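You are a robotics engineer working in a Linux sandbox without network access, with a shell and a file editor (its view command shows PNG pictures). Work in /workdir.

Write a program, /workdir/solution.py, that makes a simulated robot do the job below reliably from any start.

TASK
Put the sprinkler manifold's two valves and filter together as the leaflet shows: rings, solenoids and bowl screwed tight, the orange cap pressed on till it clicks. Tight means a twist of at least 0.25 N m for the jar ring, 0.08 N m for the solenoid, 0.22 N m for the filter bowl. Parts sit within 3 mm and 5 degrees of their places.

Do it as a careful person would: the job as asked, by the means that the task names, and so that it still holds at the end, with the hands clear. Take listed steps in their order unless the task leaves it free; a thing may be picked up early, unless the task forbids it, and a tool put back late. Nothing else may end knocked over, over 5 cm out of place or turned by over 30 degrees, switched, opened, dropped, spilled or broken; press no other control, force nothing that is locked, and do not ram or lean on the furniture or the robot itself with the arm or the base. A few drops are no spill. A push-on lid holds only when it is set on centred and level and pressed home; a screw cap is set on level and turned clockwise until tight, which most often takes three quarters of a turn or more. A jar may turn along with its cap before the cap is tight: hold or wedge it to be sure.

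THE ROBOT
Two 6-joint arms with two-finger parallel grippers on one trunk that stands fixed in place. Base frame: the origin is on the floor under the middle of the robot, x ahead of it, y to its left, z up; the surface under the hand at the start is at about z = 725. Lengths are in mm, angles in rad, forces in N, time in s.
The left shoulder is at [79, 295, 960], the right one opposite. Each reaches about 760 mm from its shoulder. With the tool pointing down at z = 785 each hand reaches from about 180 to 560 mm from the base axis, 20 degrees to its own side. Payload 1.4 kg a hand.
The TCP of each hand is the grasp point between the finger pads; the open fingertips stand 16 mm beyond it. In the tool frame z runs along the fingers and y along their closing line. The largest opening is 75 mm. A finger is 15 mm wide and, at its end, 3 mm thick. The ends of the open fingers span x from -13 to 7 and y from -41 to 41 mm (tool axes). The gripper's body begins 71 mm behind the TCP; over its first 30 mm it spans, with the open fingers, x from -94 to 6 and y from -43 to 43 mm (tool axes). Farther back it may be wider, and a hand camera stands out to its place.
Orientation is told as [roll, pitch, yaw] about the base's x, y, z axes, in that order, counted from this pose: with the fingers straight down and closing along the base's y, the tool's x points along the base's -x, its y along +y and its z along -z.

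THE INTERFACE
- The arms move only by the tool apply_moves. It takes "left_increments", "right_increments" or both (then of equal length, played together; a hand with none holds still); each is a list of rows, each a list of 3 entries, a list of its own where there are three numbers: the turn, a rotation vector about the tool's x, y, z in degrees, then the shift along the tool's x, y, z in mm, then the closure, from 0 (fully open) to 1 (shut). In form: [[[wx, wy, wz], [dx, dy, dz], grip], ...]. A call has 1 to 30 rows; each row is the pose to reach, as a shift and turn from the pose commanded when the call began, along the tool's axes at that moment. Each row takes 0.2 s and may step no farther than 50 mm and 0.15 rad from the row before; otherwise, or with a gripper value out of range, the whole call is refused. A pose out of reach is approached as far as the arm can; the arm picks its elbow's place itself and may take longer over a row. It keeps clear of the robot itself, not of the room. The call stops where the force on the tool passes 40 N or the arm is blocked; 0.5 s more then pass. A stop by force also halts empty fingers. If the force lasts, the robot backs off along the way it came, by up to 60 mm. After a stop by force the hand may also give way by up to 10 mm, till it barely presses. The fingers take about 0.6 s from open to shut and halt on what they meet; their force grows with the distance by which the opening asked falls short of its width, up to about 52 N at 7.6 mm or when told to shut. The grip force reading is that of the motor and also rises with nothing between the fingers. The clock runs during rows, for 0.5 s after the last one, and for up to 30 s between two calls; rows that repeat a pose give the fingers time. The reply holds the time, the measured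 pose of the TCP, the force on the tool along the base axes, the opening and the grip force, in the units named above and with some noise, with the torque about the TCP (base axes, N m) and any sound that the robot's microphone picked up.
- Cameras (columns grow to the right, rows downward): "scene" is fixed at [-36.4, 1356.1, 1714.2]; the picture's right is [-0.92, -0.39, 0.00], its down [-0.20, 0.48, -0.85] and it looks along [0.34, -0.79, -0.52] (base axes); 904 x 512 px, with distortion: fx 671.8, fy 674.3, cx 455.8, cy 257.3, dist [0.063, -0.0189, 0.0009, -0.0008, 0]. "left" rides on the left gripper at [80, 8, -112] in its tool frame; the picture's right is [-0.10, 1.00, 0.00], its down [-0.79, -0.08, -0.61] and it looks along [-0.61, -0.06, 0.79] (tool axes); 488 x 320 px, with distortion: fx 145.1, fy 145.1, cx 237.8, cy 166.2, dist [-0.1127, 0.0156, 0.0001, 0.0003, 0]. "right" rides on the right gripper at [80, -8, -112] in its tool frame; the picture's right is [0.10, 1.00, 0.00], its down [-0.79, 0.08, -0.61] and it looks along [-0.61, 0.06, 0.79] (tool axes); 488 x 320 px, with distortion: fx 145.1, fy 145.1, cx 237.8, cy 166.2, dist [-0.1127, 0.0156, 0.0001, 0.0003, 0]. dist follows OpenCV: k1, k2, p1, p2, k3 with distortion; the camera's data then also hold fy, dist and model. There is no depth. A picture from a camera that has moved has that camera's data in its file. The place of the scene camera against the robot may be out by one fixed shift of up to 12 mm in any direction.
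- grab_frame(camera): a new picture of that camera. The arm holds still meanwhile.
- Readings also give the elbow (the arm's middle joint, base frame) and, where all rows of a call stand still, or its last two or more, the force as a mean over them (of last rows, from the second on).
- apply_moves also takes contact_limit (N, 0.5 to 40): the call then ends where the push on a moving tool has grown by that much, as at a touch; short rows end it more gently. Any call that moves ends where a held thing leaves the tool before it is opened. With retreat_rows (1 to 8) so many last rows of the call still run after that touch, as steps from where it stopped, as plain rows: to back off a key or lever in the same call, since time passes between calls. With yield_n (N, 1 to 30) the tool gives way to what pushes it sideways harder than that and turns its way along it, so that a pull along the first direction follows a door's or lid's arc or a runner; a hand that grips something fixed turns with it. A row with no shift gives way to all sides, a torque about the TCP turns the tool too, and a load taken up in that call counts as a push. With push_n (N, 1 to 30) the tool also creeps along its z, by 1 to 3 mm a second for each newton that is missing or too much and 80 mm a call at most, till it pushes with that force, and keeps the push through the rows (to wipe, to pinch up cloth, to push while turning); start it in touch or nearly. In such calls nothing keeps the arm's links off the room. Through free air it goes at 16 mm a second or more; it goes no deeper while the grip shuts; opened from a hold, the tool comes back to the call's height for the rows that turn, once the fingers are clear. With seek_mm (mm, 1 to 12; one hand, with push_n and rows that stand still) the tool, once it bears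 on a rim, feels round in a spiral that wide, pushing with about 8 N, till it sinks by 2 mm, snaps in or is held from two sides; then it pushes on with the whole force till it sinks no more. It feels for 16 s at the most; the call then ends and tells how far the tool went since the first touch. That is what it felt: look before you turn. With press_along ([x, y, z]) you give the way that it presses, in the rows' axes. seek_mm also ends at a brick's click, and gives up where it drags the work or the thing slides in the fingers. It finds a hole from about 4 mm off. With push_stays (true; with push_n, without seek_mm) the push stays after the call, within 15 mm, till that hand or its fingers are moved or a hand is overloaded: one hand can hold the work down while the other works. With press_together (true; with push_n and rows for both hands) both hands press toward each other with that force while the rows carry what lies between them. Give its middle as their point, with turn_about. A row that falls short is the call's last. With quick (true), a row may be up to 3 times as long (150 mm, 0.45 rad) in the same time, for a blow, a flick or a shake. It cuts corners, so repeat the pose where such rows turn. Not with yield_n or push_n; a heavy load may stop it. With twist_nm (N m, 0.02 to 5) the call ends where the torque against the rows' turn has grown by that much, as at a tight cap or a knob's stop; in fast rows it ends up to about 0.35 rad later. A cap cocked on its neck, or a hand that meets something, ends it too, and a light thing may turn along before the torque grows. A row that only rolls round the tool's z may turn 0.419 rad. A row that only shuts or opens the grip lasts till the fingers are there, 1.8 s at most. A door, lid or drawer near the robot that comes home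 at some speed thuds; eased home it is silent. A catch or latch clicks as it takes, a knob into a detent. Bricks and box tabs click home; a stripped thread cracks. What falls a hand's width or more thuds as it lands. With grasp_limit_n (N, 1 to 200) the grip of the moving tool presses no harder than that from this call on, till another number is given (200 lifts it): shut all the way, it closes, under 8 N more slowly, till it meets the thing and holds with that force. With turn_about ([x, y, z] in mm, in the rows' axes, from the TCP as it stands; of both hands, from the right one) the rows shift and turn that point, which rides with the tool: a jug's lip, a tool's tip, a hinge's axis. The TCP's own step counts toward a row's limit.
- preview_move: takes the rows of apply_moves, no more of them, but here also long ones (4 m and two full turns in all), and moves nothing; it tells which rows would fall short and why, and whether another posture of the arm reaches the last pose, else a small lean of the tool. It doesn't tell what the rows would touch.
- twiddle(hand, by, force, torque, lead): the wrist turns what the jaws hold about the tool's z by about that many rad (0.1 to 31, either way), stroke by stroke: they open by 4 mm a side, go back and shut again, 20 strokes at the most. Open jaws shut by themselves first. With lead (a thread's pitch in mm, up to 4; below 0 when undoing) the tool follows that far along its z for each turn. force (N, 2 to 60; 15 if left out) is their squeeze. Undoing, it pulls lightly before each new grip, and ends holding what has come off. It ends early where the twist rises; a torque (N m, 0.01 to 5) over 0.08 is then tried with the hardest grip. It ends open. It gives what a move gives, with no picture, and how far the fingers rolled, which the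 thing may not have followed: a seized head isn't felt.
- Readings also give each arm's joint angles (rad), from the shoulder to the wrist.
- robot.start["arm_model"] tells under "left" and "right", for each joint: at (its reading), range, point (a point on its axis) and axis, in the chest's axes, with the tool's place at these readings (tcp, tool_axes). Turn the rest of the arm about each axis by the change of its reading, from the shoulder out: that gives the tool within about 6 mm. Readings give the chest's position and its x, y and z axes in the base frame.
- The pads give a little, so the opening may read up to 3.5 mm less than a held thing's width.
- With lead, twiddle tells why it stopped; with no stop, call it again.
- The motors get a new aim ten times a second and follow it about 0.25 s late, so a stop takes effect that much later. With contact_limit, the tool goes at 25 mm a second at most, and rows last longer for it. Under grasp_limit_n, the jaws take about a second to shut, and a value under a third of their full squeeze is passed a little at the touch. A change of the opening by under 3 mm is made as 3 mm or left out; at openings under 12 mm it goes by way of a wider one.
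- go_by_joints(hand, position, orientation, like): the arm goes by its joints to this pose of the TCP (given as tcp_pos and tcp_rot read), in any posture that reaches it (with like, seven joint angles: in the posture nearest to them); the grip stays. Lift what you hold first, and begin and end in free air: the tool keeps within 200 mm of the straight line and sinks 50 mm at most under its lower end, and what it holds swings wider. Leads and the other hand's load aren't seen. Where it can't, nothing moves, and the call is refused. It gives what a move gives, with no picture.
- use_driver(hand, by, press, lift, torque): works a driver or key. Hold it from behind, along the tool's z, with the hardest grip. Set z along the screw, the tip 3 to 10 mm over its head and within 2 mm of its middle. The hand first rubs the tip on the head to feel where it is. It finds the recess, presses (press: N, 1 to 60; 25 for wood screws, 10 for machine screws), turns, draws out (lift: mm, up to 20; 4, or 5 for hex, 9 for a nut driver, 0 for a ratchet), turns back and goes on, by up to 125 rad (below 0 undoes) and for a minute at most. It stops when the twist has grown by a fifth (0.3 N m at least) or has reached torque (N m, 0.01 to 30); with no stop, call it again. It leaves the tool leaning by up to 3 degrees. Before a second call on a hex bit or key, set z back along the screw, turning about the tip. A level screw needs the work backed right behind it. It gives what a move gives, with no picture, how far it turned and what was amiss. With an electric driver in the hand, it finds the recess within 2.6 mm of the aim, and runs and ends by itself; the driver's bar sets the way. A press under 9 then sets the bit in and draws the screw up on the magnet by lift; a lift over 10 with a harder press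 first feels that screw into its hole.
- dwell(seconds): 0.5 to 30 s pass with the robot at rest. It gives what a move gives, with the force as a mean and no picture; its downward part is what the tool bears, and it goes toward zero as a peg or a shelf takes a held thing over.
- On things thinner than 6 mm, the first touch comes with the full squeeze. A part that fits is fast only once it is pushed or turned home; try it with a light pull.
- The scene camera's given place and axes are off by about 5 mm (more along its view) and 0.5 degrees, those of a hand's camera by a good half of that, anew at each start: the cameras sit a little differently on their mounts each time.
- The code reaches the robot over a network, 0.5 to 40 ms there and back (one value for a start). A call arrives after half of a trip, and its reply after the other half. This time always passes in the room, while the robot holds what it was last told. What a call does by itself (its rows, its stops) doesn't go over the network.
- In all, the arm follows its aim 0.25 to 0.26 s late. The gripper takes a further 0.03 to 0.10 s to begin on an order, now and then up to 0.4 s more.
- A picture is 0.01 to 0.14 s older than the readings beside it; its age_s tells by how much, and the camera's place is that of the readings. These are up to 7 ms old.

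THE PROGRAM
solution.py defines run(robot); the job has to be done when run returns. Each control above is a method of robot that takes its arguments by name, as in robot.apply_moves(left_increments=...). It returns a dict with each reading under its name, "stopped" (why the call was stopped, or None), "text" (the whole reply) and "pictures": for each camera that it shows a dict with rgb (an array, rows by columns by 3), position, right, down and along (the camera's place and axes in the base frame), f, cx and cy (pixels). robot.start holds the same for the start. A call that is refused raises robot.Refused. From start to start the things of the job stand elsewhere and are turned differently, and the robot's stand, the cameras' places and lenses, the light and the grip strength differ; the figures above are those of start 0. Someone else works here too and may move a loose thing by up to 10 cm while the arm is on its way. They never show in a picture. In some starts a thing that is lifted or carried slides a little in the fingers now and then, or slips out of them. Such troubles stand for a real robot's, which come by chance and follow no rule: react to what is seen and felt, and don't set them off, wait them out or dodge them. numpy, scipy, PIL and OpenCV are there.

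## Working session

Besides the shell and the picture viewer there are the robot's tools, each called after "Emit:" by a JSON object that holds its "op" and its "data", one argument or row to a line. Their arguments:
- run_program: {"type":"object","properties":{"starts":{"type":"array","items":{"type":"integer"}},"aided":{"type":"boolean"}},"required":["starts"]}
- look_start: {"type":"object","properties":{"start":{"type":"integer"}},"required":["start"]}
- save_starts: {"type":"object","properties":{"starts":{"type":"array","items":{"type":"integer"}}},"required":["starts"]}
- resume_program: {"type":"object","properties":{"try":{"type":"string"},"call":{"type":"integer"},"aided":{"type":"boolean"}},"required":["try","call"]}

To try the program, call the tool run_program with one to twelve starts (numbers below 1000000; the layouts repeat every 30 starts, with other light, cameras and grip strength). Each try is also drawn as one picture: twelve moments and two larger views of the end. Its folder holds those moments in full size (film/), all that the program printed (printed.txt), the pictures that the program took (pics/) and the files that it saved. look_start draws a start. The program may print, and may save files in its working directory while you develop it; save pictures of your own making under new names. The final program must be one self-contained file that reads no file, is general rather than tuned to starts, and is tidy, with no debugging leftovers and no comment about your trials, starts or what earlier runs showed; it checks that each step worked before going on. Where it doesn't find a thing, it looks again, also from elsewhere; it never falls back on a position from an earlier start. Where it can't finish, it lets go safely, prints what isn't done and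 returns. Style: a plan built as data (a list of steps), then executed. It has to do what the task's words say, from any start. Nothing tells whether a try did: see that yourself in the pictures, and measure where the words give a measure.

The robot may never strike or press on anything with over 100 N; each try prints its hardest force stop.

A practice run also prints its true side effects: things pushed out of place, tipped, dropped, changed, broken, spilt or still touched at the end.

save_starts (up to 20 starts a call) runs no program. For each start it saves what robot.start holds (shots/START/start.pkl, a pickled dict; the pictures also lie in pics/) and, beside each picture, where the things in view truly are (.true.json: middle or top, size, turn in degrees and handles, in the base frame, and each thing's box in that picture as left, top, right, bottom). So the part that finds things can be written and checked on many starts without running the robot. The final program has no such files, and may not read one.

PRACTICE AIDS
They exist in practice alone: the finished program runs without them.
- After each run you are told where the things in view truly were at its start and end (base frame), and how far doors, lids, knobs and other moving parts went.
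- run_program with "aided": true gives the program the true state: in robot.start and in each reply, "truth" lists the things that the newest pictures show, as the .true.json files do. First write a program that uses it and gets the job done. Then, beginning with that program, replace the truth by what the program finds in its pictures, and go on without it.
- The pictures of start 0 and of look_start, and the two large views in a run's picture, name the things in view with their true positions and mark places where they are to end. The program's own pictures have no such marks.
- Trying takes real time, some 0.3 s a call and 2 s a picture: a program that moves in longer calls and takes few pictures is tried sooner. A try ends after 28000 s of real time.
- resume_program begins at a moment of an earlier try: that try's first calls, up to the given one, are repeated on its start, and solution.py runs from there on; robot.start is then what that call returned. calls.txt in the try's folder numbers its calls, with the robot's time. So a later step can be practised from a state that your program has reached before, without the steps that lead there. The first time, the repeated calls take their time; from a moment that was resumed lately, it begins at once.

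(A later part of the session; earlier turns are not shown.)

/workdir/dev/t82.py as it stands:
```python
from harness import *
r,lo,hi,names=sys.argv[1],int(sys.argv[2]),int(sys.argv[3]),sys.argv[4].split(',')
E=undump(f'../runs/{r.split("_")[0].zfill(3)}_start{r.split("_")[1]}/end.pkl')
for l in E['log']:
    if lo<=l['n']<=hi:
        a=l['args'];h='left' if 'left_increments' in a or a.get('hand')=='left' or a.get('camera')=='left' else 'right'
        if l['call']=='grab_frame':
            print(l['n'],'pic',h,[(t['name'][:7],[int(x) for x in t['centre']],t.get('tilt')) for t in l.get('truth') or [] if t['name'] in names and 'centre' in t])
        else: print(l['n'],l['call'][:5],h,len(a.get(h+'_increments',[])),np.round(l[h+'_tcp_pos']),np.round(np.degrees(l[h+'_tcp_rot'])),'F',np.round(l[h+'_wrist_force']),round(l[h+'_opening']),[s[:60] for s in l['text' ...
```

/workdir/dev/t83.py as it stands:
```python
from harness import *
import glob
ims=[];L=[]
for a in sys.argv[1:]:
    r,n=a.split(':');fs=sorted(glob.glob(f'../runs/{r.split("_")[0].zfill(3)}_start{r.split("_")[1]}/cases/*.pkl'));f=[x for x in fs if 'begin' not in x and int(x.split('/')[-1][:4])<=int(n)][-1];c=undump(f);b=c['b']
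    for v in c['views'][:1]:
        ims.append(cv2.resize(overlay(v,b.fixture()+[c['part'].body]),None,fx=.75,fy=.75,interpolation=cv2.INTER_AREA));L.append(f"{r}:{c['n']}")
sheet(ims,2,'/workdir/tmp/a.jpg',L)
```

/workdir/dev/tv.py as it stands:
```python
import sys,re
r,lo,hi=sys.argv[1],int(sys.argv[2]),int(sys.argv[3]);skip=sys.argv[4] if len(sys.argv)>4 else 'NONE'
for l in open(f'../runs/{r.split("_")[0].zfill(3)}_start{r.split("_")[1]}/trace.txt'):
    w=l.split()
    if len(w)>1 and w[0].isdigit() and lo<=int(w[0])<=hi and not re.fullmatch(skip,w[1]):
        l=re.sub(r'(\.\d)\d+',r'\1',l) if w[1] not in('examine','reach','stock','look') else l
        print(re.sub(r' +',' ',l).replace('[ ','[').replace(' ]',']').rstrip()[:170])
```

```bash
cd /workdir/dev; python tv.py 27_110 0 400 'look|miss|guide|sink|refit' | sed -n '1,80p' | cut -c1-220
```

```text
17 fingers left [-0.0 0.1 -0.0 2.1 -2.2 -1.9] 0.4
32 fingers right [0.1 0.1 0.1 -3.3 -3.4 3.4] 0.4
32 stock jar ring (88,196,8.9) t0 q0.65 sh0.41 e1.00
32 stock jar ring (105,314,9.1) t1 q0.67 sh0.47 e0.85
32 stock diaphragm (-79,206,12.8) t0 q0.66 sh0.52 e1.00
32 stock diaphragm (-167,238,1.1) t0 q0.63 sh0.46 e1.00
32 stock orange cap (-174,-288,-4.5) t0 q0.63 sh0.38 e1.00
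32 stock gasket (-8,-212,9.7) t3 q0.31 sh0.50 e0.85
32 stock bonnet (-10,204,22.6) t0 q0.69 sh0.47 e1.00
32 stock bonnet (-105,285,23.3) t1 q0.68 sh0.46 e1.00
32 stock filter bowl (83,-268,22.0) t95 q0.55 sh0.58 e1.00
32 stock solenoid (-193,-20,0.8) t90 q0.39 sh0.48 e1.00
32 stock solenoid (-209,-216,0.6) t90 q0.42 sh0.47 e1.00
32 stock filter screen (-63,-309,35.2) t0 q0.44 sh0.30 e1.00
32 stock spring (-195,32,-3.1) t0 q0.57 sh0.53 e1.00
32 stock spring (-164,77,-5.2) t90 q0.14 sh0.52 e1.00
32 stock plunger (-125,124,15.1) t0 q0.63 sh0.66 e1.00
32 stock plunger (-153,98,2.9) t0 q0.35 sh0.62 e1.00
32 BEGIN 0 diaphragm middle valve t 0
37 examine diaphragm (-79,207,12.1) t0 q0.71 sh0.51 e1.00
37 STEP diaphragm middle valve [238.6 0. -0.8] 0
37 plan diaphragm [('left', 55, 17.7, [-0.0, 0.0, 1.0, 568.1, 36.0, 772.3])]
40 reach diaphragm (-78,206,12.3) t0 q0.28 sh0.47 e1.00 rival0.8 d1.8
43 shut 15.6 19.2 13.1
49 hold [-10. -19. -17. -14. -14. -14. -14.] [0.3 -1.3 0.3 -1.0]
54 hold [-14. -21. -21. -17. -17. -17. -19.] [-0.1 -0.7 0.4 -0.6]
58 entry [-3.2 1.2 47.8 3.7 -1.2] lag [0.6 -0.4 -0.5]
59 enter [2.1 -1.5 39.8 -0.4 0.6] lag [-1.1 1.0 -2.6]
62 hold [-5. -7. -7. -13. -15. -15. -13.] [-0.1 -0.7 0.3 -0.6]
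63 rocked [1.0 -0.8 36.5 -0.9 1.3] lag [-1.9 1.7 -3.8]
69 examine diaphragm (41,-1,48.3) t1 q0.31 sh0.56 e1.10
69 STEP diaphragm middle valve [0.7 0.8 35.2] 0
69 BEGIN 1 diaphragm right valve t 0
74 examine diaphragm (-168,238,1.9) t0 q0.72 sh0.49 e1.00
74 STEP diaphragm right valve [385.0 0. -11.1] 0
74 plan diaphragm [('right', 50, 17.2, [0.0, -0.0, 1.0, 568.4, -50.4, 772.3])]
78 reach diaphragm (-168,238,2.0) t0 q0.59 sh0.47 e1.00 rival0.9 d0.9
82 shut 16.0 19.2 10.1
88 hold [-14. -24. -24. -19. -19. -19. -19.] [0.4 -0.2 -0.0 -0.7]
94 hold [-14. -22. -21. -19. -20. -20. -20.] [0.3 -0.2 0.2 -0.6]
98 entry [-3.0 -2.2 47.3 3.6 1.9] lag [0.0 1.1 -0.3]
99 enter [0.5 -0.3 35.4 0.0 0.2] lag [-0.4 0.8 1.5]
105 examine diaphragm (41,-86,48.3) t1 q0.22 sh0.46 e1.10
105 STEP diaphragm right valve [0.5 0.9 35.3] 0
105 BEGIN 2 spring middle valve t 0
110 examine spring (-197,32,-2.9) t0 q0.48 sh0.53 e1.00
110 STEP spring middle valve [239.4 0. -11.8] 0
110 plan spring [('left', 35, 8.1, [-0.0, 0.0, 1.0, 568.7, 36.0, 792.0])]
113 reach spring (-195,31,-2.8) t0 q0.47 sh0.56 e1.00 rival1.0 d1.4
116 shut 12.6 13.6 32.6
122 hold [2. -6. -6. -4. -4. -3. -4.] [-0.0 -0.6 0.1 -0.3]
126 hold [2. -7. -6. -5. -4. -4. -4.] [-0.1 -0.9 0.2 -0.6]
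130 entry [-1.2 0.4 66.8 -9.4 3.4] lag [0.8 -0.5 -0.8]
131 enter [0.9 1.1 56.7 -0.3 -0.3] lag [-0.3 -1.0 -0.7]
138 examine spring (41,-1,65.2) t2 q0.21 sh0.46 e1.10
138 STEP spring middle valve [1.2 1.9 56.2] 0
138 BEGIN 3 spring right valve t 0
143 examine spring (-165,79,-5.3) t90 q0.30 sh0.49 e1.00
143 STEP spring right valve [263.5 90.0 -14.3] 0
143 plan spring [('right', -60, 11.4, [-0.0, -1.0, 0.0, 328.0, 210.0, 731.8]), ('left', 55, 7.5, [-0.0, 0.0, 1.0, 568.6, -50.0, 792.0])]
147 reach spring (-164,82,-5.3) t90 q0.51 sh0.56 e1.00 rival0.8 d2.5
151 shut 12.8 13.6 31.7
155 hold [-3. -10. -10. -8. -8. -8. -9.] [0.0 -0.6 0.8 -0.4]
164 examine spring (-202,165,-4.9) t90 q0.06 sh0.26 e1.00
164 stock spring (-13,-97,6.7) t90 q0.10 sh0.42 e1.00
169 examine spring (-15,-97,6.7) t90 q-0.65 sh0.11 e1.00
169 stock spring (80,-43,39.0) t85 q0.11 sh0.42 e0.82
173 examine spring (80,-43,38.8) t80 q-0.13 sh0.21 e0.67
173 stock spring (-166,251,-5.1) t90 q0.23 sh0.41 e1.00
178 examine spring (-165,251,-5.1) t90 q-0.83 sh0.16 e1.00
178 stock spring (132,147,6.9) t90 q0.25 sh0.40 e0.85
182 examine spring (133,146,8.3) t89 q-0.76 sh0.19 e0.85
182 stock spring (23,64,41.6) t74 q0.22 sh0.62 e0.48
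186 examine spring (24,66,42.9) t74 q-0.65 sh0.16 e0.36
186 stock spring (167,-292,-2.9) t0 q0.16 sh0.44 e1.00
187 wall 554 robot 357 cpu 75
```

```bash
cd /workdir/dev; python tv.py 27_104 0 3000 'xxx' | awk '/BEGIN 12/{f=1} f' | head -130 | cut -c1-200
```

```text
1045 BEGIN 12 gasket filter t 0
1047 look right share 0.46 fits 1 step [-0.2 -0.13 -0.4 2.1 -0.32 0.24] man [-0.68 0.34 0.89]
1049 look right share 0.49 fits 1 step [-0.02 -0.01 -0.14 0.35 0.47 -0.1] man [-0.74 0.39 1.08]
1049 examine gasket (-7,-212,9.2) t1 q0.44 sh0.51 e0.85
1049 STEP gasket filter [302.4 0.7 7.1] 0
1052 look right share 0.52 fits 1 step [0.07 -0.12 -0.08 0.49 0.27 0.26] man [-0.78 0.42 1.18]
1052 reach gasket (-7,-212,9.1) t0 q0.25 sh0.40 e0.85 rival1.3 d0.3
1052 refit gasket 3 [0.0 0.3 0. 0.0 0.0 -0.0] 0.4
1053 miss [-0.7 0.4 -0.5 0.9 -1.2 -2.7]
1054 miss [0.1 0.1 -0.2 -1.9 0. 0.5]
1055 miss [0.1 -0.0 -0.0 -0.1 0.8 0.5]
1063 stopped right stopped in row 10 (right hand): the held thing left the tool; the commanded pose is now th
1067 look right share 0.46 fits 1 step [-0.03 0.11 -0.28 0.77 -1.84 -0.42] man [-0.78 0.47 1.22]
1069 look right share 0.43 fits 1 step [-0.03 -0.1 -0.39 0.46 -0.53 -0.42] man [-0.74 0.48 1.]
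1069 examine gasket (3,-221,10.0) t21 q0.56 sh0.37 e0.81
1069 STEP gasket filter [309.8 20.4 7.9] 0
1069 plan gasket [('right', 50, 5.7, [0.0, 0.0, 1.0, 613.7, 26.5, 790.1])]
1072 look right share 0.47 fits 1 step [-0.13 0.08 -0.14 -0.5 2.03 -0.91] man [-0.76 0.45 0.93]
1072 reach gasket (4,-221,9.9) t21 q0.30 sh0.29 e0.85 rival0.8 d1.1
1072 refit gasket 3 [0.0 0.0 -0.0 -0.0 -0.0 0.1] 0.3
1073 miss [-0.0 -0.2 -0.2 1.1 1.2 -1.0]
1074 miss [0.0 0.1 -0.0 0.0 0.2 -1.0]
1075 miss [0.0 0.1 -0.1 -1.1 -0.2 -0.7]
1076 shut 3.0 4.6 23.7
1077 look right share 0.48 fits 1 step [0.04 -0.09 -0.14 0.29 -1.49 0.48] man [-0.78 0.5 0.83]
1081 look right share 0.43 fits 1 step [-0.03 0.01 -0.17 1.04 -1.35 0.32] man [-0.68 0.16 0.66]
1082 look left share 0.58 fits 1 step [-0.15 -0.13 0.21 2.2 0.09 0.74] man [-0.7 0.2 0.58]
1082 guide [0. -0.1 -0.2] 0.3
1082 guide [-0.2 -0.1 0.2] 0.4
1082 hold [-3. -10. 6. -6. -6. -6. -6. -6. -6. -13.] SLID [10.0 0.3 -0.2 3.1]
1083 miss [0.4 -0.6 -0.4 1.5 -0.2 3.3]
1084 miss [-0.0 0.3 0.1 -0.9 0.3 -3.8]
1085 miss [0.0 0.3 0.1 0.5 0.9 -1.3]
1086 miss [-0.1 0.5 0.1 -0.6 -0.1 -1.1]
1087 look right share 0.45 fits 1 step [-0.04 0.15 0.07 -0.23 0.9 0.62] man [-0.66 -0.09 0.43]
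1088 look left share 0.59 fits 1 step [-0.06 0.01 -0.04 -0.09 -0.12 -0.42] man [-0.7 0.02 0.41]
1088 guide [-0.0 -0.0 -0.4] 0.4
1088 guide [-0.1 0.0 -0.0] 0.5
1088 hold [-2. 8. -15. -15. -4. -4. -5. -5. -4. -5. -11.] [9.8 -0.1 -0.5 3.0]
1089 miss [-0.2 0.3 0.2 -0.4 0.8 -0.6]
1090 miss [-0.0 0.0 0.2 -0.1 0.0 -0.6]
1090 entry [1.0 -1.8 58.8 5.8 -10.4] lag [0.3 0.6 -1.6]
1092 look right share 0.42 fits 1 step [-0.04 0.09 -0.16 1.72 -2.5 -0.22] man [-0.82 0.38 0.5]
1093 look left share 0.58 fits 1 step [-0.04 0.05 0.01 0.15 0.17 -0.19] man [-0.8 0.33 0.45]
1093 guide [-0.1 0.0 -1.2] 0.3
1093 guide [-0.3 0.0 -0.2] 0.3
1093 hold [-5. 16. -21. -20. -6. -6. -6. -7. -8. -6. -13.] [10.1 -0.4 -0.5 2.6]
1093 hooked [-0.5 -0.6 51.4 6.3 -10.3] lag [0.9 0.2 -0.6]
1095 look right share 0.42 fits 1 step [-0.02 0.02 -0.03 0.56 -0.72 0.66] man [-0.84 0.41 0.46]
1096 look left share 0.58 fits 1 step [-0.01 0.03 -0.02 0.12 0.01 -0.11] man [-0.82 0.36 0.42]
1096 guide [-0.1 0.0 -1.1] 0.3
1096 guide [-0.3 -0.0 -0.1] 0.3
1096 hold [-4. 18. -6. -6. -5. -5. -5. -5. -9. -5. -4.] [10.2 -0.5 -0.4 2.6]
1096 hooked [0.1 0.3 51.5 6.2 -10.0] lag [-0.0 1.8 -0.4]
1097 levelled [-0.9 2.5 47.6 2.1 -3.8] lag [0.1 1.5 -1.3]
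1101 look right share 0.43 fits 1 step [-0.03 0.19 -0.24 0.11 -0.47 -0.38] man [-0.92 -0.46 0.29]
1102 look left share 0.56 fits 1 step [0.01 -0.02 -0.02 -0.23 -0.22 -0.25] man [-0.87 -0.05 0.17]
1102 examine gasket (41,86,53.6) t8 q0.63 sh0.39 e1.10
1102 STEP gasket filter [0.6 8.3 51.6] 0
1106 look left share 0.49 fits 1 step [-0.11 -0.13 -0.47 -1.29 -1.46 1.2] man [-0.91 -0.01 0.08]
1107 miss [-0.0 -0.1 0.9 1.5 2.6 -1.2]
1108 look left share 0.49 fits 1 step [0.05 -0.04 -0.11 -0.39 -0.6 0.6] man [-0.92 0.13 0.02]
1109 miss [0.0 0.1 0.3 0.4 3.1 -2.0]
1110 miss [0.0 0.0 0.1 0.1 -0.5 -0.5]
1111 miss [0.0 0.0 0.1 -0.5 0.6 -0.1]
1112 miss [0.0 0.0 0.1 0.5 0.4 0.4]
1114 press 1 [0.7 0.8 -0.1] []
1115 press 2 [-0.6 1.0 -2.6] []
1116 press 3 [-0.9 0.9 -3.0] []
1117 press 4 [-1.2 1.4 -4.7] []
1118 press 5.5 [-1.9 0.6 -6.1] []
1119 press 7 [-1.4 1.1 -7.1] []
1120 press 9 [-0.9 1.9 -7.9] []
1121 press 11 [1.3 0.5 -11.7] []
1122 press 14 [-0.7 2.8 -17.3] []
1123 press 17 [-0.7 3.7 -18.4] []
1124 press 20 [-2.2 2.5 -19.8] []
1125 press 24 [-2.3 2.5 -21.2] []
1126 press 28 [-2.2 2.7 -23.0] []
1131 look left share 0.41 fits 1 step [-0.02 -0.13 -0.17 0.66 -1.06 0.69] man [-0.9 0.21 -0.05]
1133 look left share 0.43 fits 1 step [0.07 0.04 -0. 0.03 0.85 -0.49] man [-0.77 0.28 0.38]
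1133 examine gasket (42,85,40.7) t8 q0.66 sh0.42 e1.10
1133 STEP gasket filter [0.8 7.6 38.7] 0
1136 look left share 0.51 fits 1 step [-0.07 -0.09 -0.11 -0.44 -1.26 -0.36] man [-0.75 0.19 0.33]
1137 miss [-0.2 0.2 0.6 0.7 2.1 -3.9]
1138 look left share 0.52 fits 1 step [-0.03 -0.07 -0.16 -0.82 -1.09 1.04] man [-0.78 0.17 0.25]
1139 miss [-0.1 0.2 0.6 0.8 2.4 -1.9]
1140 miss [-0.0 0.2 0.1 -1.2 0.4 0.3]
1141 miss [-0.2 -0.1 0.1 0.9 0.4 -0.1]
1142 miss [-0.1 -0.1 -0.0 1.1 -0.4 1.7]
1144 press 1 [0.5 0.8 -2.3] []
1145 press 2 [0.0 0.5 -3.2] []
1146 press 3 [-0.4 0.9 -4.2] []
1147 press 4 [-0.6 0.5 -4.8] []
1148 press 5.5 [-0.0 1.6 -6.4] []
1149 press 7 [-0.6 0.8 -8.7] []
1150 press 9 [-0.7 0.9 -9.0] []
1151 press 11 [-0.9 1.4 -10.5] []
1152 press 14 [-1.5 0.4 -11.9] []
1153 press 17 [-1.4 1.8 -13.6] []
1154 press 20 [-1.4 1.7 -14.6] []
1159 look left share 0.47 fits 1 step [0.1 -0.15 0.36 1.79 2.15 0.87] man [-0.73 0.27 0.46]
1161 look left share 0.48 fits 1 step [-0.03 0.08 -0.03 0. -0.17 -0.23] man [-0.74 0.29 0.4]
1161 examine gasket (42,86,37.6) t1 q0.71 sh0.53 e1.10
1161 STEP gasket filter [0.4 0.8 35.6] 0
1161 BEGIN 13 filter screen filter t 0
1164 look right share 0.51 fits 1 step [-0.07 -0.08 0. -0.15 0.41 0.76] man [-0.76 0.31 0.41]
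1166 look right share 0.5 fits 1 step [0.16 -0.29 0.2 0.71 1.11 0.28] man [-0.72 0.34 0.64]
1166 examine filter screen (-42,-272,35.2) t0 q0.30 sh0.32 e1.00
1166 STEP filter screen filter [367.7 0.0 -0.1] 0
1166 plan filter screen [('right', 60, 29.4, [0.0, 0.0, 1.0, 613.5, 26.2, 779.1])]
1169 look right share 0.55 fits 1 step [0.09 0.45 0.25 0.85 0.82 -1.79] man [-0.69 0.39 0.54]
1169 reach filter screen (-40,-272,35.2) t0 q0.57 sh0.41 e1.00 rival1.0 d1.6
1169 refit filter screen 3 [-0.0 -0.6 -0. 0.2 -0.0 0.2] 0.3
1170 miss [-0.1 -0.0 -0.0 0.4 0.1 -1.7]
1171 miss [-0.0 -0.1 -0.0 0.8 -0.3 1.7]
1172 miss [-0.0 -0.0 -0.0 0.4 -1.3 0.0]
1173 shut 24.8 25.3 29.4
1174 look right share 0.52 fits 1 step [0.04 0.41 0.04 -0.98 0.31 -1.36] man [-0.7 0.43 0.54]
1178 look right share 0.43 fits 1 step [-0.02 0.06 -0.13 0.68 -0.95 0.19] man [-0.69 0.43 0.51]
1179 look left share 0.56 fits 1 step [0.03 0.16 0.24 0.18 0.44 -0.37] man [-0.68 0.4 0.52]
1179 guide [-0.0 -0.3 -0.4] 0.4
1179 guide [-0.3 -0.0 -0.3] 0.5
1179 hold [-9. -15. -15. -15. -14. -14. -14.] [0.2 -0.6 0.3 -0.3]
1180 miss [-0.0 -0.4 -0.2 2.0 0.2 -1.3]
1181 miss [-0. -0.0 0.0 0.1 0.1 0.5]
1182 miss [-0.2 0.6 0.1 -2.3 -0.9 -1.6]
1183 look right share 0.44 fits 1 step [0.02 -0.06 -0.14 0.46 -0.81 0.81] man [-0.67 0.41 0.51]
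1184 look left share 0.56 fits 1 step [-0. -0.09 0.01 0.54 -0.16 0.22] man [-0.65 0.39 0.52]
1184 guide [-0.1 -0.2 -0.4] 0.4
```

```bash
cd /workdir/dev; python tv.py 27_104 1184 1260 'xxx' | cut -c1-200; cat ../src/g_finding.py
```

```text
1184 look left share 0.56 fits 1 step [-0. -0.09 0.01 0.54 -0.16 0.22] man [-0.65 0.39 0.52]
1184 guide [-0.1 -0.2 -0.4] 0.4
1184 guide [-0.3 0.0 -0.4] 0.5
1184 hold [-11. -17. -17. -17. -17. -17. -17.] [0.0 -0.8 0.2 -0.2]
1185 miss [-0.0 0.6 0.1 -1.2 -0.7 -1.2]
1186 miss [0.2 -0.0 0.2 -0.2 1.3 1.0]
1187 miss [0.2 -0.0 0.1 0.2 0.9 1.0]
1188 miss [0.3 -0.1 0.1 0.5 -0.2 0.6]
1188 entry [-3.1 -1.2 54.4 4.5 2.8] lag [1.1 0.2 -0.9]
1189 enter [0.2 1.0 46.5 -0.0 -0.1] lag [0.2 0.0 -2.6]
1190 sink [1.7 0.2 45.4 -0.3 -0.2] lag [-0.9 0.0 -6.6]
1191 look right share 0.41 fits 1 step [0.05 0.08 0.14 -0.55 0.24 1.78] man [-0.65 0.39 0.53]
1192 look left share 0.55 fits 1 step [-0.02 -0.02 -0.01 0.03 -0.27 -0.11] man [-0.65 0.39 0.56]
1192 guide [-0.0 -0.2 -1.0] 0.4
1192 guide [-0.3 0.2 -0.7] 0.3
1192 hold [-15. -20. -22. -20. -20. -20. -20.] [0.1 -1.2 0.6 -0.6]
1193 rocked [3.5 1.7 47.3 -1.4 -0.3] lag [-2.8 -1.4 -6.6]
1194 sink [3.5 1.8 46.7 -1.3 -0.4] lag [-3.2 -1.5 -7.8]
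1195 look right share 0.42 fits 1 step [0.03 -0.02 0.4 -0.64 0.24 -0.05] man [-0.68 0.38 0.58]
1196 look left share 0.55 fits 1 step [0.01 -0.01 -0.02 -0.07 -0.26 -0.15] man [-0.69 0.38 0.62]
1196 guide [-0.0 -0.1 -0.8] 0.3
1196 guide [-0.4 0.3 -0.9] 0.3
1196 hold [-17. -15. -15. -18. -15. -15. -17. -16. -15. -16.] SLID [5.9 -1.4 0.3 -0.3]
1197 rocked [2.0 1. 44.0 -1.4 -0.4] lag [-3.0 -2.0 -5.0]
1198 sink [2.1 0.9 44.0 -1.4 -0.4] lag [-3.3 -1.7 -5.1]
1200 miss [-0.0 0.1 -0.2 3.0 1.8 6.3]
1201 look right share 0.35 fits 1 step [0. -0.27 0.06 1.24 1.29 -3.64] man [-0.69 0.35 0.67]
1202 look left share 0.51 fits 1 step [0.11 -0.04 -0.05 1.59 0.44 -0.94] man [-0.7 0.34 0.39]
1202 guide [-0.3 0.4 -0.3] 0.4
1202 guide [-1.0 -1.3 0.9] 0.4
1202 hold [-14. -17. -18. -18. -19. -19. -18. -17. -15. -18. -20.] [-0.0 -0.2 -0.2 0.2]
1203 miss [0.2 -0.8 -0.3 6.7 3.0 -0.9]
1204 miss [0.2 -0.4 -0.2 4.9 1.3 1.7]
1205 miss [0.1 -0.2 -0.0 4.5 0.6 2.]
1206 miss [0.3 -0.6 -0.0 4.2 0.9 1.7]
1206 entry [-6.7 -2.4 53.5 4.9 2.8] lag [5.4 2.1 5.0]
1207 enter [-2.1 0.2 48.1 0.2 -0.] lag [3.9 1.3 2.1]
1208 circled [-0.8 0.6 47.5 0.2 -0.0] lag [3.8 0.8 1.9]
1209 sink [-0.8 1.1 46.5 0.0 -0.1] lag [3.9 0.4 -2.4]
1210 look right share 0.35 fits 1 step [-1.13 0.14 0.25 1.2 -0.91 -3.11] man [-0.68 0.26 0.3]
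1211 look left share 0.45 fits 1 step [0.07 -0.19 -0.08 0.61 -0.26 -0.79] man [-0.74 0.36 0.13]
1211 guide [-0.2 0.2 -0.6] 0.3
1211 guide [1.2 -0.6 2.2] 0.4
1211 hold [-15. -20. -22. -22. -21. -22. -21. -22.] [-0.2 -0.4 -0.0 0.1]
1212 rocked [3.0 1.3 45.3 -0.9 -0.3] lag [1.6 0.1 -0.9]
1213 sink [3.0 1.2 45.3 -0.9 -0.3] lag [1.2 -0.1 -1.2]
1214 look right share 0.37 fits 1 step [-0.71 0.19 0.31 -0.46 0.1 -2.45] man [-0.75 0.31 0.07]
1215 look left share 0.45 fits 1 step [0.07 -0.12 -0.02 0.36 -0.18 -0.52] man [-0.8 0.41 -0.07]
1215 guide [-0.3 0.2 -0.6] 0.4
1215 guide [0.8 -0.7 2.0] 0.4
1215 hold [-18. -18. -14. -19. -20. -20. -20. -20. -14. -19. -24.] SLID [-12.9 1.1 -0.0 -1.5]
1215 put back a move is out of reach
1219 look right share 0.35 fits 1 step [-0.71 0.99 -0.63 -0.76 0.71 -0.53] man [-0.8 0.4 0.03]
1219 hold [-11. -14. -18. -17. -18. -17. -17. -17.] [0.1 -0.5 0.4 -0.2]
1223 TROUBLE filter screen Trouble('a move is out of reach') check_reach<through<play<lower<insert<put_in<bring<bring
1225 look right share 0.37 fits 1 step [0. -0.02 -0.47 -0.96 -1.8 -0.14] man [-0.62 3.11 7.12]
1227 look right share 0.37 fits 1 step [0.13 -0.11 -0.19 0.37 0.49 0.12] man [1.59 0.71 6.59]
1227 examine filter screen (-43,-272,35.1) t0 q0.40 sh0.34 e1.00
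1227 STEP filter screen filter [374.0 0.0 -0.1] 0
1227 plan filter screen [('right', 65, 49.0, [0.0, 0.0, 1.0, 610.3, 33.7, 779.1])]
1230 look right share 0.37 fits 1 step [-0.79 0.4 -0.11 2.39 2.41 -1.8] man [2.35 -0.44 7.]
1230 reach filter screen (-40,-270,35.1) t0 q0.59 sh0.48 e1.00 rival0.9 d2.9
1230 refit filter screen 3 [0.1 -0.3 -0. 0.0 0.1 0.1] 0.3
1231 miss [-0.2 0.0 -0.1 0.7 -0.1 -2.1]
1232 miss [-0.0 -0.2 -0.1 1.0 -1.3 1.5]
1233 miss [0.0 -0.1 0.1 0.0 0.1 1.1]
1234 shut 24.5 25.3 30.2
1235 look right share 0.4 fits 1 step [-0.75 -0.13 0.05 0.86 1.76 -1.64] man [1.84 0.03 7.05]
1239 look right share 0.26 fits 2 step [0.55 -0.31 0.26 2.2 0.23 -1.88] man [1.54 0.32 7.53]
1240 look left share 0.33 fits 2 step [-0.04 -0.12 0.12 2.11 0.86 0.19] man [1.51 -0.07 7.34]
1240 guide [0.3 -0.9 0.8] 0.2
1240 guide [-0.1 0. -0.0] 0.0
1240 hold [-16. -23. -21. -21. -21. -20. -20.] [0.3 -0.5 1.0 -0.7]
1241 miss [-0.0 -0.3 0.0 0.9 0.5 -0.5]
1242 miss [0.8 -0.1 0.1 1.8 1.5 -3.3]
1243 look right share 0.26 fits 2 step [0.54 -0.33 0.11 1.4 0.31 -1.01] man [1.84 -0.76 7.42]
1244 look left share 0.34 fits 1 step [-0.01 -0.05 -0.01 0.06 -0.31 -0.02] man [1.74 -0.97 7.35]
1244 guide [-0.0 -1.4 -0.3] 0.2
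1244 guide [0.1 0.0 -0.0] 0.0
1244 hold [-19. -25. -25. -23. -23. -22. -22.] [0.7 -1.4 1.0 -1.4]
1245 miss [0.1 0.1 0.0 -0.9 0.5 -1.7]
1246 miss [0.0 0.1 0.0 -0.1 -0.9 -1.0]
1247 miss [-0.1 0.3 0.2 -1.0 -0.4 -0.9]
1248 miss [-0.2 0.1 0. -0.4 -0.5 -1.1]
1248 entry [-2.5 0.4 56.2 4.8 -0.2] lag [-1.3 -0.7 -5.2]
1249 enter [2.6 3.0 46.8 -0.9 -0.9] lag [-3.4 -2.7 -5.4]
1250 sink [3.6 1.4 45.9 -1.7 -1.1] lag [-4.7 -2.3 -10.6]
1251 look right share 0.29 fits 2 step [0.43 -0.7 -0.49 1.73 0.39 -0.1] man [1.84 -0.95 7.19]
1252 look left share 0.33 fits 2 step [-0.01 -0.07 -0.01 0.05 -0.48 -0.08] man [1.81 -0.97 7.22]
1252 guide [-0.0 -0.5 -0.2] 0.2
1252 guide [0.2 -0.0 0.1] 0.0
1252 hold [-13. -12. -13. -13. -23. -22. -13.] SLID [0.2 2.2 0.5 -0.9]
1253 rocked [-0.2 -1.4 42.4 -1.1 -0.5] lag [-3.8 -1.3 -8.4]
1258 look right share 0.25 fits 2 step [0. 0. 0. -0. 0. 0.] man [1.81 -0.97 7.22]
1259 look left share 0.32 fits 2 step [-0.01 0.09 -0.09 0.75 0.23 -0.03] man [1.68 -1.94 7.42]
1259 examine filter screen (40,90,77.3) t5 q-0.05 sh0.09 e0.72
# ---------------------------------------------------------------- finding parts

TONES = np.array([[1 / 3, .707, .408], [1 / 3, 0, -.816], [1 / 3, -.707, .408]], np.float32)
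TINT = np.float32([-.1, .16, -.02])         # what the wood's glow does to the tones of a flank
SEARCHED = ((-340, 235), (-385, 370))       # in the board's frame


def tones(colours):
    """Brightness and two axes of hue; light and shade change only the first."""
    return np.log(np.maximum(colours, 0).astype(np.float32) + 12) @ TONES


def bell(offsets, sigma):
    return np.exp((offsets / np.float32(sigma)) ** 2 @ np.float32([-.5] * 3))


def blurred(image, width):
    return cv2.GaussianBlur(image, None, width)


class Evidence:
    """What a picture shows beyond the bare bench."""

    def __init__(self, view, bench, sought):
        self.view, self.seen = view, tones(view.image)
        self.rays = view.rays(view.pixels(2))
        depth, colours, owners = (self.image(a) for a in cast(
            placed(bench.board, TABLE) + bench.fixture(*sought), view.eye, self.rays))
        self.depth, self.weight = np.minimum(depth, 1e4), np.isfinite(colours[..., 0]).astype(np.float32)
        seen, bare = cv2.resize(self.seen, None, None, .5, .5, cv2.INTER_AREA), tones(np.nan_to_num(colours))
        # The table's and the board's own tones follow the picture, with its blotches and soft shadows.
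        close = (depth < 500) & (self.weight > 0)
        for owner in (0, 1):
            area = (owners == owner)[..., None].astype(np.float32)
            if (close & (owners == owner)).any():
                bare += area * np.median((seen - bare)[close & (owners == owner)], 0)
            for width, sigma in ((10, (.35, .04, .035)), (5, (.2, .035, .03)), (2.5, (.1, .03, .025))):
                alike = area * bell(seen - bare, sigma)[..., None]
                bare += area * blurred(alike * (seen - bare), width) / (blurred(alike, width)[..., None] + .03)
        bare, built = blurred(self.enlarged(bare), .7), cv2.dilate(np.float32(owners > 1), np.ones((3, 3)))
        steep = np.hypot(*np.gradient(bare, axis=(0, 1))) * 1.2
        sigma = steep + np.float32([.07, .03, .025]) + self.enlarged(built)[..., None] * np.float32([.25, .04, .03])
        offsets = self.seen - bare
        self.bare = (bell(offsets, sigma) + .02 * bell(offsets + np.float32(.2 * X), sigma * np.float32([3, 1.5, 1.5]))) / sigma.prod(-1)
        even = np.exp(-(cv2.dilate(norm(steep), np.ones((5, 5))) / .05) ** 2)
        self.mirrored = .3 * even * bell(offsets + np.float32(.3 * X), (.17, .07, .05))
        self.weight *= 1 - .5 * built
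        self.cover(view.hands + bench.scenery(*sought)[1:] + placed(bench.board, SURROUNDINGS))

    def image(self, values):
        return values.reshape(*self.view.size // 2, *values.shape[1:]).swapaxes(0, 1).astype(np.float32)

    def enlarged(self, image):
        return cv2.resize(image.astype(np.float32), tuple(self.view.size))

    def cover(self, bodies):
        """Known things hide what is behind them, and their own pixels tell nothing more."""
        depth = cv2.erode(self.image(cast(bodies, self.view.eye, self.rays)[0]), np.ones((3, 3)))
        self.weight[depth < self.depth + 10] = 0
        self.depth = np.minimum(self.depth, depth)

    def maps(self, colours):
        """How much each pixel speaks for each colour, from -1 to 1; the last map is for their absence."""
        maps = []
        for colour in colours:
            mirror = np.isnan(colour[0])
            tone = tones(np.array(STEEL if mirror else colour) * .85)
            vivid = norm(tone[1:])
            hue = turn(X, np.arctan2(tone[2], tone[1])).astype(np.float32)
            offsets, sigma = self.seen - tone * np.float32([1, .88, .88]), (.3, .05 + .22 * vivid, .04 + .05 * vivid)
            odds = (500 * bell(offsets @ hue, sigma) + 250 * bell((offsets - TINT) @ hue, sigma) + 3) / (self.bare + 8)
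            odds = odds + .6 * np.array_equal(colour, MESH)     # it can hardly be told from wood
            maps.append(np.log(odds + mirror * (12 + 2000 * self.mirrored) / (self.bare + 8) ** .6))
        best = np.maximum(np.max(maps, 0), 0)
        maps = np.tanh(np.float32(maps + [-best]) / 3) - np.float32([.12 * np.minimum(best - m, best) for m in maps] + [0 * best])
        return maps * self.enlarged(self.weight)


class Sprites:
    """Evenly spread points of a shape's visible surface, for each angle between its axis and the
    line of sight. Every third point lies just outside the outline."""
    STEP = 10 * DEG

    def __init__(self, shape):
        self.colours = np.array(list({str(colour): colour for colour in shape.colours}.values()))
        size, rows = shape.radius + 7, []
        plane = (np.arange(6000)[:, None] * [.754878, .56984] % 1 * 2 - 1) * size
        for camera in turn(Y, np.arange(19) * self.STEP):
            eye, rays = 250 * camera[:, 2], unit(np.insert(plane, 2, -250, 1) @ camera.T)
            depth, colours, _ = shape.cast(eye + shape.middle, rays)
            hit = np.isfinite(depth)
            halo = abs(KDTree(plane[hit]).query(plane)[0] - 5) < 2
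            some = np.c_[np.flatnonzero(hit)[:128].reshape(-1, 2), np.flatnonzero(halo)[:64]].ravel()
            paints = norm(np.nan_to_num(colours[some, None]) - np.nan_to_num(self.colours)).argmin(1)
            rows.append((eye + rays[some] * np.where(hit, depth, 250)[some, None],
                         np.where(hit[some], paints, len(self.colours)), hit.mean() * 4 * size ** 2))
        self.points, paints, self.areas = (np.array(column) for column in zip(*rows))
        # A polished flank mirrors the floor when it stands and the lamps when it lies.
        self.paints = np.array([np.where(np.isnan(np.r_[self.colours[:, 0], 0])[paints], 0, paints), paints])

    @staticmethod
    @cache
    def of(kind):
        return Sprites(kind.shape)


@dataclass
class Find:
    kind: Kind
    pose: np.ndarray
    area: float             # of it that the pictures show
    quality: float          # the mean evidence of the colours there
    share: float            # of the outline that meets an edge
    ease: float             # how readily a part would stay in that pose

    @property
    def worth(self):
        return self.area * (self.quality + .12) * self.share ** 2 * self.ease

    @property
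    def likely(self):
        return self.quality > min(.07, .54 - self.share) and self.share > self.kind.outline


class Finder:
    """Looks for one kind of part in some pictures."""

    def __init__(self, bench, kind, pictures, sought=()):
        self.bench, self.kind, self.sprites, self.others = bench, kind, Sprites.of(kind), bench.all_but(*sought)
        self.levels = level_poses(kind)
        self.maps = [(picture, picture.maps(self.sprites.colours)) for picture in pictures]

    def middle(self, pose):
        return carry(pose, self.kind.shape.middle)

    def nearest(self, point):
        """The pictures that show a point best, with their maps."""
        def distance(picture):
            pixel, far = picture.view.project(point), norm(point - picture.view.eye)
            free = picture.view.shows(pixel) and picture.view.sample(pixel / 2, picture.depth) > far - 30
            return far + 1e3 * (not free)
        return sorted(self.maps, key=lambda pair: distance(pair[0]))[:5]

    def weigh(self, maps, poses, count):
        """The evidence for each pose, and the area that it comes from."""
        middles, axes = poses[:, :3] @ np.r_[self.kind.shape.middle, 1], poses[:, :3, 2]
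        upright, total, area = (abs(axes[:, 2]) > .8).astype(int), 0, 0
        for picture, stack in maps:
            view = picture.view
            sight = unit(view.eye - middles)
            k = np.round(angle_between(sight, axes) / Sprites.STEP).astype(int)
            aside = unit(np.cross(axes, sight))
            points = middles[:, None] + self.sprites.points[k, :count] @ np.stack([np.cross(aside, axes), aside, axes], 1)
            pixels = view.project(points)
            halved = pixels / 2 - .25
            shown = view.shows(pixels) & (view.sample(halved, picture.depth) > norm(points - view.eye) - 6)
            pixels[..., 1] += self.sprites.paints[upright, k, :count] * stack.shape[1]
            size = 1.5 * self.sprites.areas[k] * (200 / norm(view.eye - middles)) ** 2
            total = total + size * (shown * view.sample(pixels, stack.reshape(-1, stack.shape[2]))).mean(1)
            area = area + size / 1.5 * (shown * view.sample(halved, picture.weight)).mean(1)
        return total, area

    def spots(self, count):
        """The places on the floor above which the pictures agree most on the part's colours."""
        cell = np.clip(self.kind.radius / 2, 2.5, 6)
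        xs, ys = (np.arange(*span, cell) for span in SEARCHED)
        floor = self.bench.on_floor(carry(self.bench.board, np.stack(grid(xs, ys, [0]), 1)))
        top = self.bench.on_top(floor)
        floor = np.where(top[:, 2:] > floor[:, 2:] + 15, top, floor)
        points = floor + np.linspace(3, max(self.kind.length - 1, 11), 4)[:, None, None] * Z
        total, weight = np.zeros(points.shape[:2]), np.full(points.shape[:2], .3)
        for picture, stack in self.maps:
            view = picture.view
            far = norm(points - view.eye)
            near = far < 480
            pixels = view.project(points[near])
            counts = view.shows(pixels) * (view.sample(pixels / 2, picture.depth) > far[near] - 6) * (200 / far[near]) ** 2
            total[near] += counts * view.sample(pixels, stack[:-1].max(0))
            weight[near] += counts
        worth = (np.maximum(total / weight, 0) ** 2).sum(0).reshape(len(xs), -1)
        worth = (blurred(worth, .6 * self.kind.radius / cell) - .7 * blurred(worth, 2 * self.kind.radius / cell)).ravel()
        for _ in range(count):
            spot = floor[worth.argmax()]
            worth[norm((floor - spot)[:, :2]) < .8 * self.kind.shape.radius] = -np.inf
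            yield spot

    def refine(self, maps, pose, doubt):
        middle = self.middle(pose)
        x, _ = search(lambda xs: self.weigh(maps, twist(xs, middle) @ pose, 75)[0], np.zeros(6), doubt, 6, 96,
                      self.bench.random)
        return twist(x, middle) @ pose

    def ease(self, pose):
        """1 on the level floor, less if it leans on something or on nothing, 0 inside something."""
        points = carry(pose, part_balls(self.kind)[:, :3])
        floors = self.bench.on_floor(points)[:, 2]
        tilt, height = angle_between(pose[:3, 2], Z), pose[2, 3] - floors[0]
        if np.ptp(floors) < 1 and any(abs(angle_between(rest[:3, 2], Z) - tilt) < 2 * DEG and abs(rest[2, 3] - height) < 1
                                      for rest in self.levels):
            return 1
        room = gaps(self.others, points, 1)
        leans = np.ptp(floors) > 1 or (room[points[:, 2] > floors + 4.5] < 2.5).any()
        return 0 if room.min() < -4 else (.85 if leans else .55) * np.exp(-(min(room.min(), 0) / 3) ** 2)

    def judge(self, pose, doubt=None):
        """Lay a pose on the pictures' edges and weigh it. A pose that comes with its doubt is an expected one."""
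        maps, ease, expected = self.nearest(self.middle(pose)), 1.1, doubt is not None
        if not expected:
            ease = self.ease(pose)
            doubt = spread((1e-4, 1e-4, 3 * DEG), (1.5, 1.5, .2)) if ease == 1 else spread(3 * DEG, 1.5)
        motion, _, share = fit_bodies([picture.view for picture, _ in maps], [(self.kind.shape, pose)], self.others,
                                      self.middle(pose), doubt, (3, 2) if len(maps) > 2 else (5, 3))
        poses = np.array([motion @ pose, turned_over(self.kind, motion @ pose)])
        scores, areas = self.weigh(maps, poses, 192)
        if self.kind.reversible:
            k = poses[:, 2, 2].argmax()
        else:
            # Where the outline is the same either way up, the colours have to tell.
            k = 0 if expected or any(radius < self.kind.radius for radius, *_ in self.kind.shape.drums) else scores.argmax()
        quality, goodwill = scores[k] / (areas[k] + .2 * self.sprites.areas.mean()), self.bench.goodwill * (not expected)
        return Find(self.kind, poses[k], areas[k], quality + goodwill, share + goodwill, ease)

    def judge_best(self, maps, poses):
        scores, areas = self.weigh(maps, np.array(poses), 192)
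        scores *= [self.ease(pose) > 0 for pose in poses]
        return [self.judge(pose) for pose, score, area in zip(poses, scores, areas)
                if score > max(.7 * scores.max(), .06 * area)]

    def rests(self, spot):
        """The ways to rest near a spot, with their scores."""
        kind, steps = self.kind, np.linspace(-.8, .8, 9) * self.kind.shape.radius
        rests = self.levels[:2] + [frame(turn(Z, heading)) @ pose for pose in self.levels[2:] for heading in ROLLS[::3]]
        places = self.bench.on_floor(spot + np.stack(grid(steps, steps, [0]), 1))
        raised = self.bench.on_top(places)
        places = np.vstack([places, raised[raised[:, 2] > places[:, 2] + 1]])
        poses = moved(np.array(rests)[:, None], places).reshape(-1, 4, 4)
        return poses, self.weigh(self.nearest(spot + kind.shape.middle), poses, 30)[0]

    def best_of(self, poses, scores):
        """The finds that can be made of some rough poses, lying level or leaning on something."""
        kind, maps, guesses = self.kind, self.nearest(self.middle(poses[scores.argmax()])), []
        slide = spread(0, (1 - Z) * kind.shape.radius / 6)
        for _ in range(4):
            pose = poses[scores.argmax()]
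            cosines = poses[:, :3, 2] @ pose[:3, 2]
            scores = np.where((abs(cosines) if kind.reversible else cosines) > .77, -np.inf, scores)
            pose = self.refine(maps, pose, spread((0, 0, 12 * DEG), 0) + slide)
            guesses += [pose, self.refine(maps, pose, spread(12 * DEG, (2.5, 2.5, 4)) + slide)]
        return self.judge_best(maps, guesses)

    def around(self, pose):
        """The finds at and near a pose."""
        maps = self.nearest(self.middle(pose))
        strays = [self.refine(maps, pose, spread(turns * DEG, shifts)) for turns, shifts in ((5, 2), (12, 4), (25, 6))]
        return [self.judge(pose)] + self.judge_best(maps, strays) + self.best_of(*self.rests(self.middle(pose)))

    def anywhere(self, count):
        """The finds at the likeliest places."""
        places, finds = [], []
        for poses, scores in sorted(map(self.rests, self.spots(36)), key=lambda pair: -pair[1].max()):
            place = self.middle(poses[scores.argmax()])
            if len(places) < count and scores.max() > 0 and all(norm(place - p) > 1.5 * self.kind.radius for p in places):
                places.append(place)
                finds += self.best_of(poses, scores)
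        return finds


def take_stock(bench, views, kinds, refuted=()):
    """List the parts that are missing and that the pictures show, but not at places where they were sought in vain."""
    pictures = [Evidence(view, bench, ()) for view in views]
    for kind in kinds:
        finds = Finder(bench, kind, pictures).anywhere(bench.missing(kind) + 4) if bench.missing(kind) else []
        for find in sorted(finds, key=lambda find: -find.worth):
            part = Part(kind, find.pose)
            taken = [p.middle for p in (*bench.parts, *refuted) if p.kind is kind]
            if find.likely and bench.missing(kind) and all(norm(part.middle - p) > 1.5 * kind.radius for p in taken):
                bench.parts.append(part)
                found(bench, part, find, views, "stock")  #dbg
                for picture in pictures:
                    picture.cover([part.body])


def search_bench(bench, refuted=()):
    """Survey the bench and list all loose parts anew."""
    views = bench.survey()
    bench.parts, bench.surveyed = [part for part in bench.parts if part.port], True
    take_stock(bench, views, KINDS, refuted)
```

```bash
cd /workdir/dev; python t83.py 27_110:164; python t82.py 27_104 1184 1205 | cut -c1-220
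```

```text
Traceback (most recent call last):
  File "/workdir/dev/t82.py", line 2, in <module>
    r,lo,hi,names=sys.argv[1],int(sys.argv[2]),int(sys.argv[3]),sys.argv[4].split(',')
                                                                ~~~~~~~~^^^
IndexError: list index out of range
```

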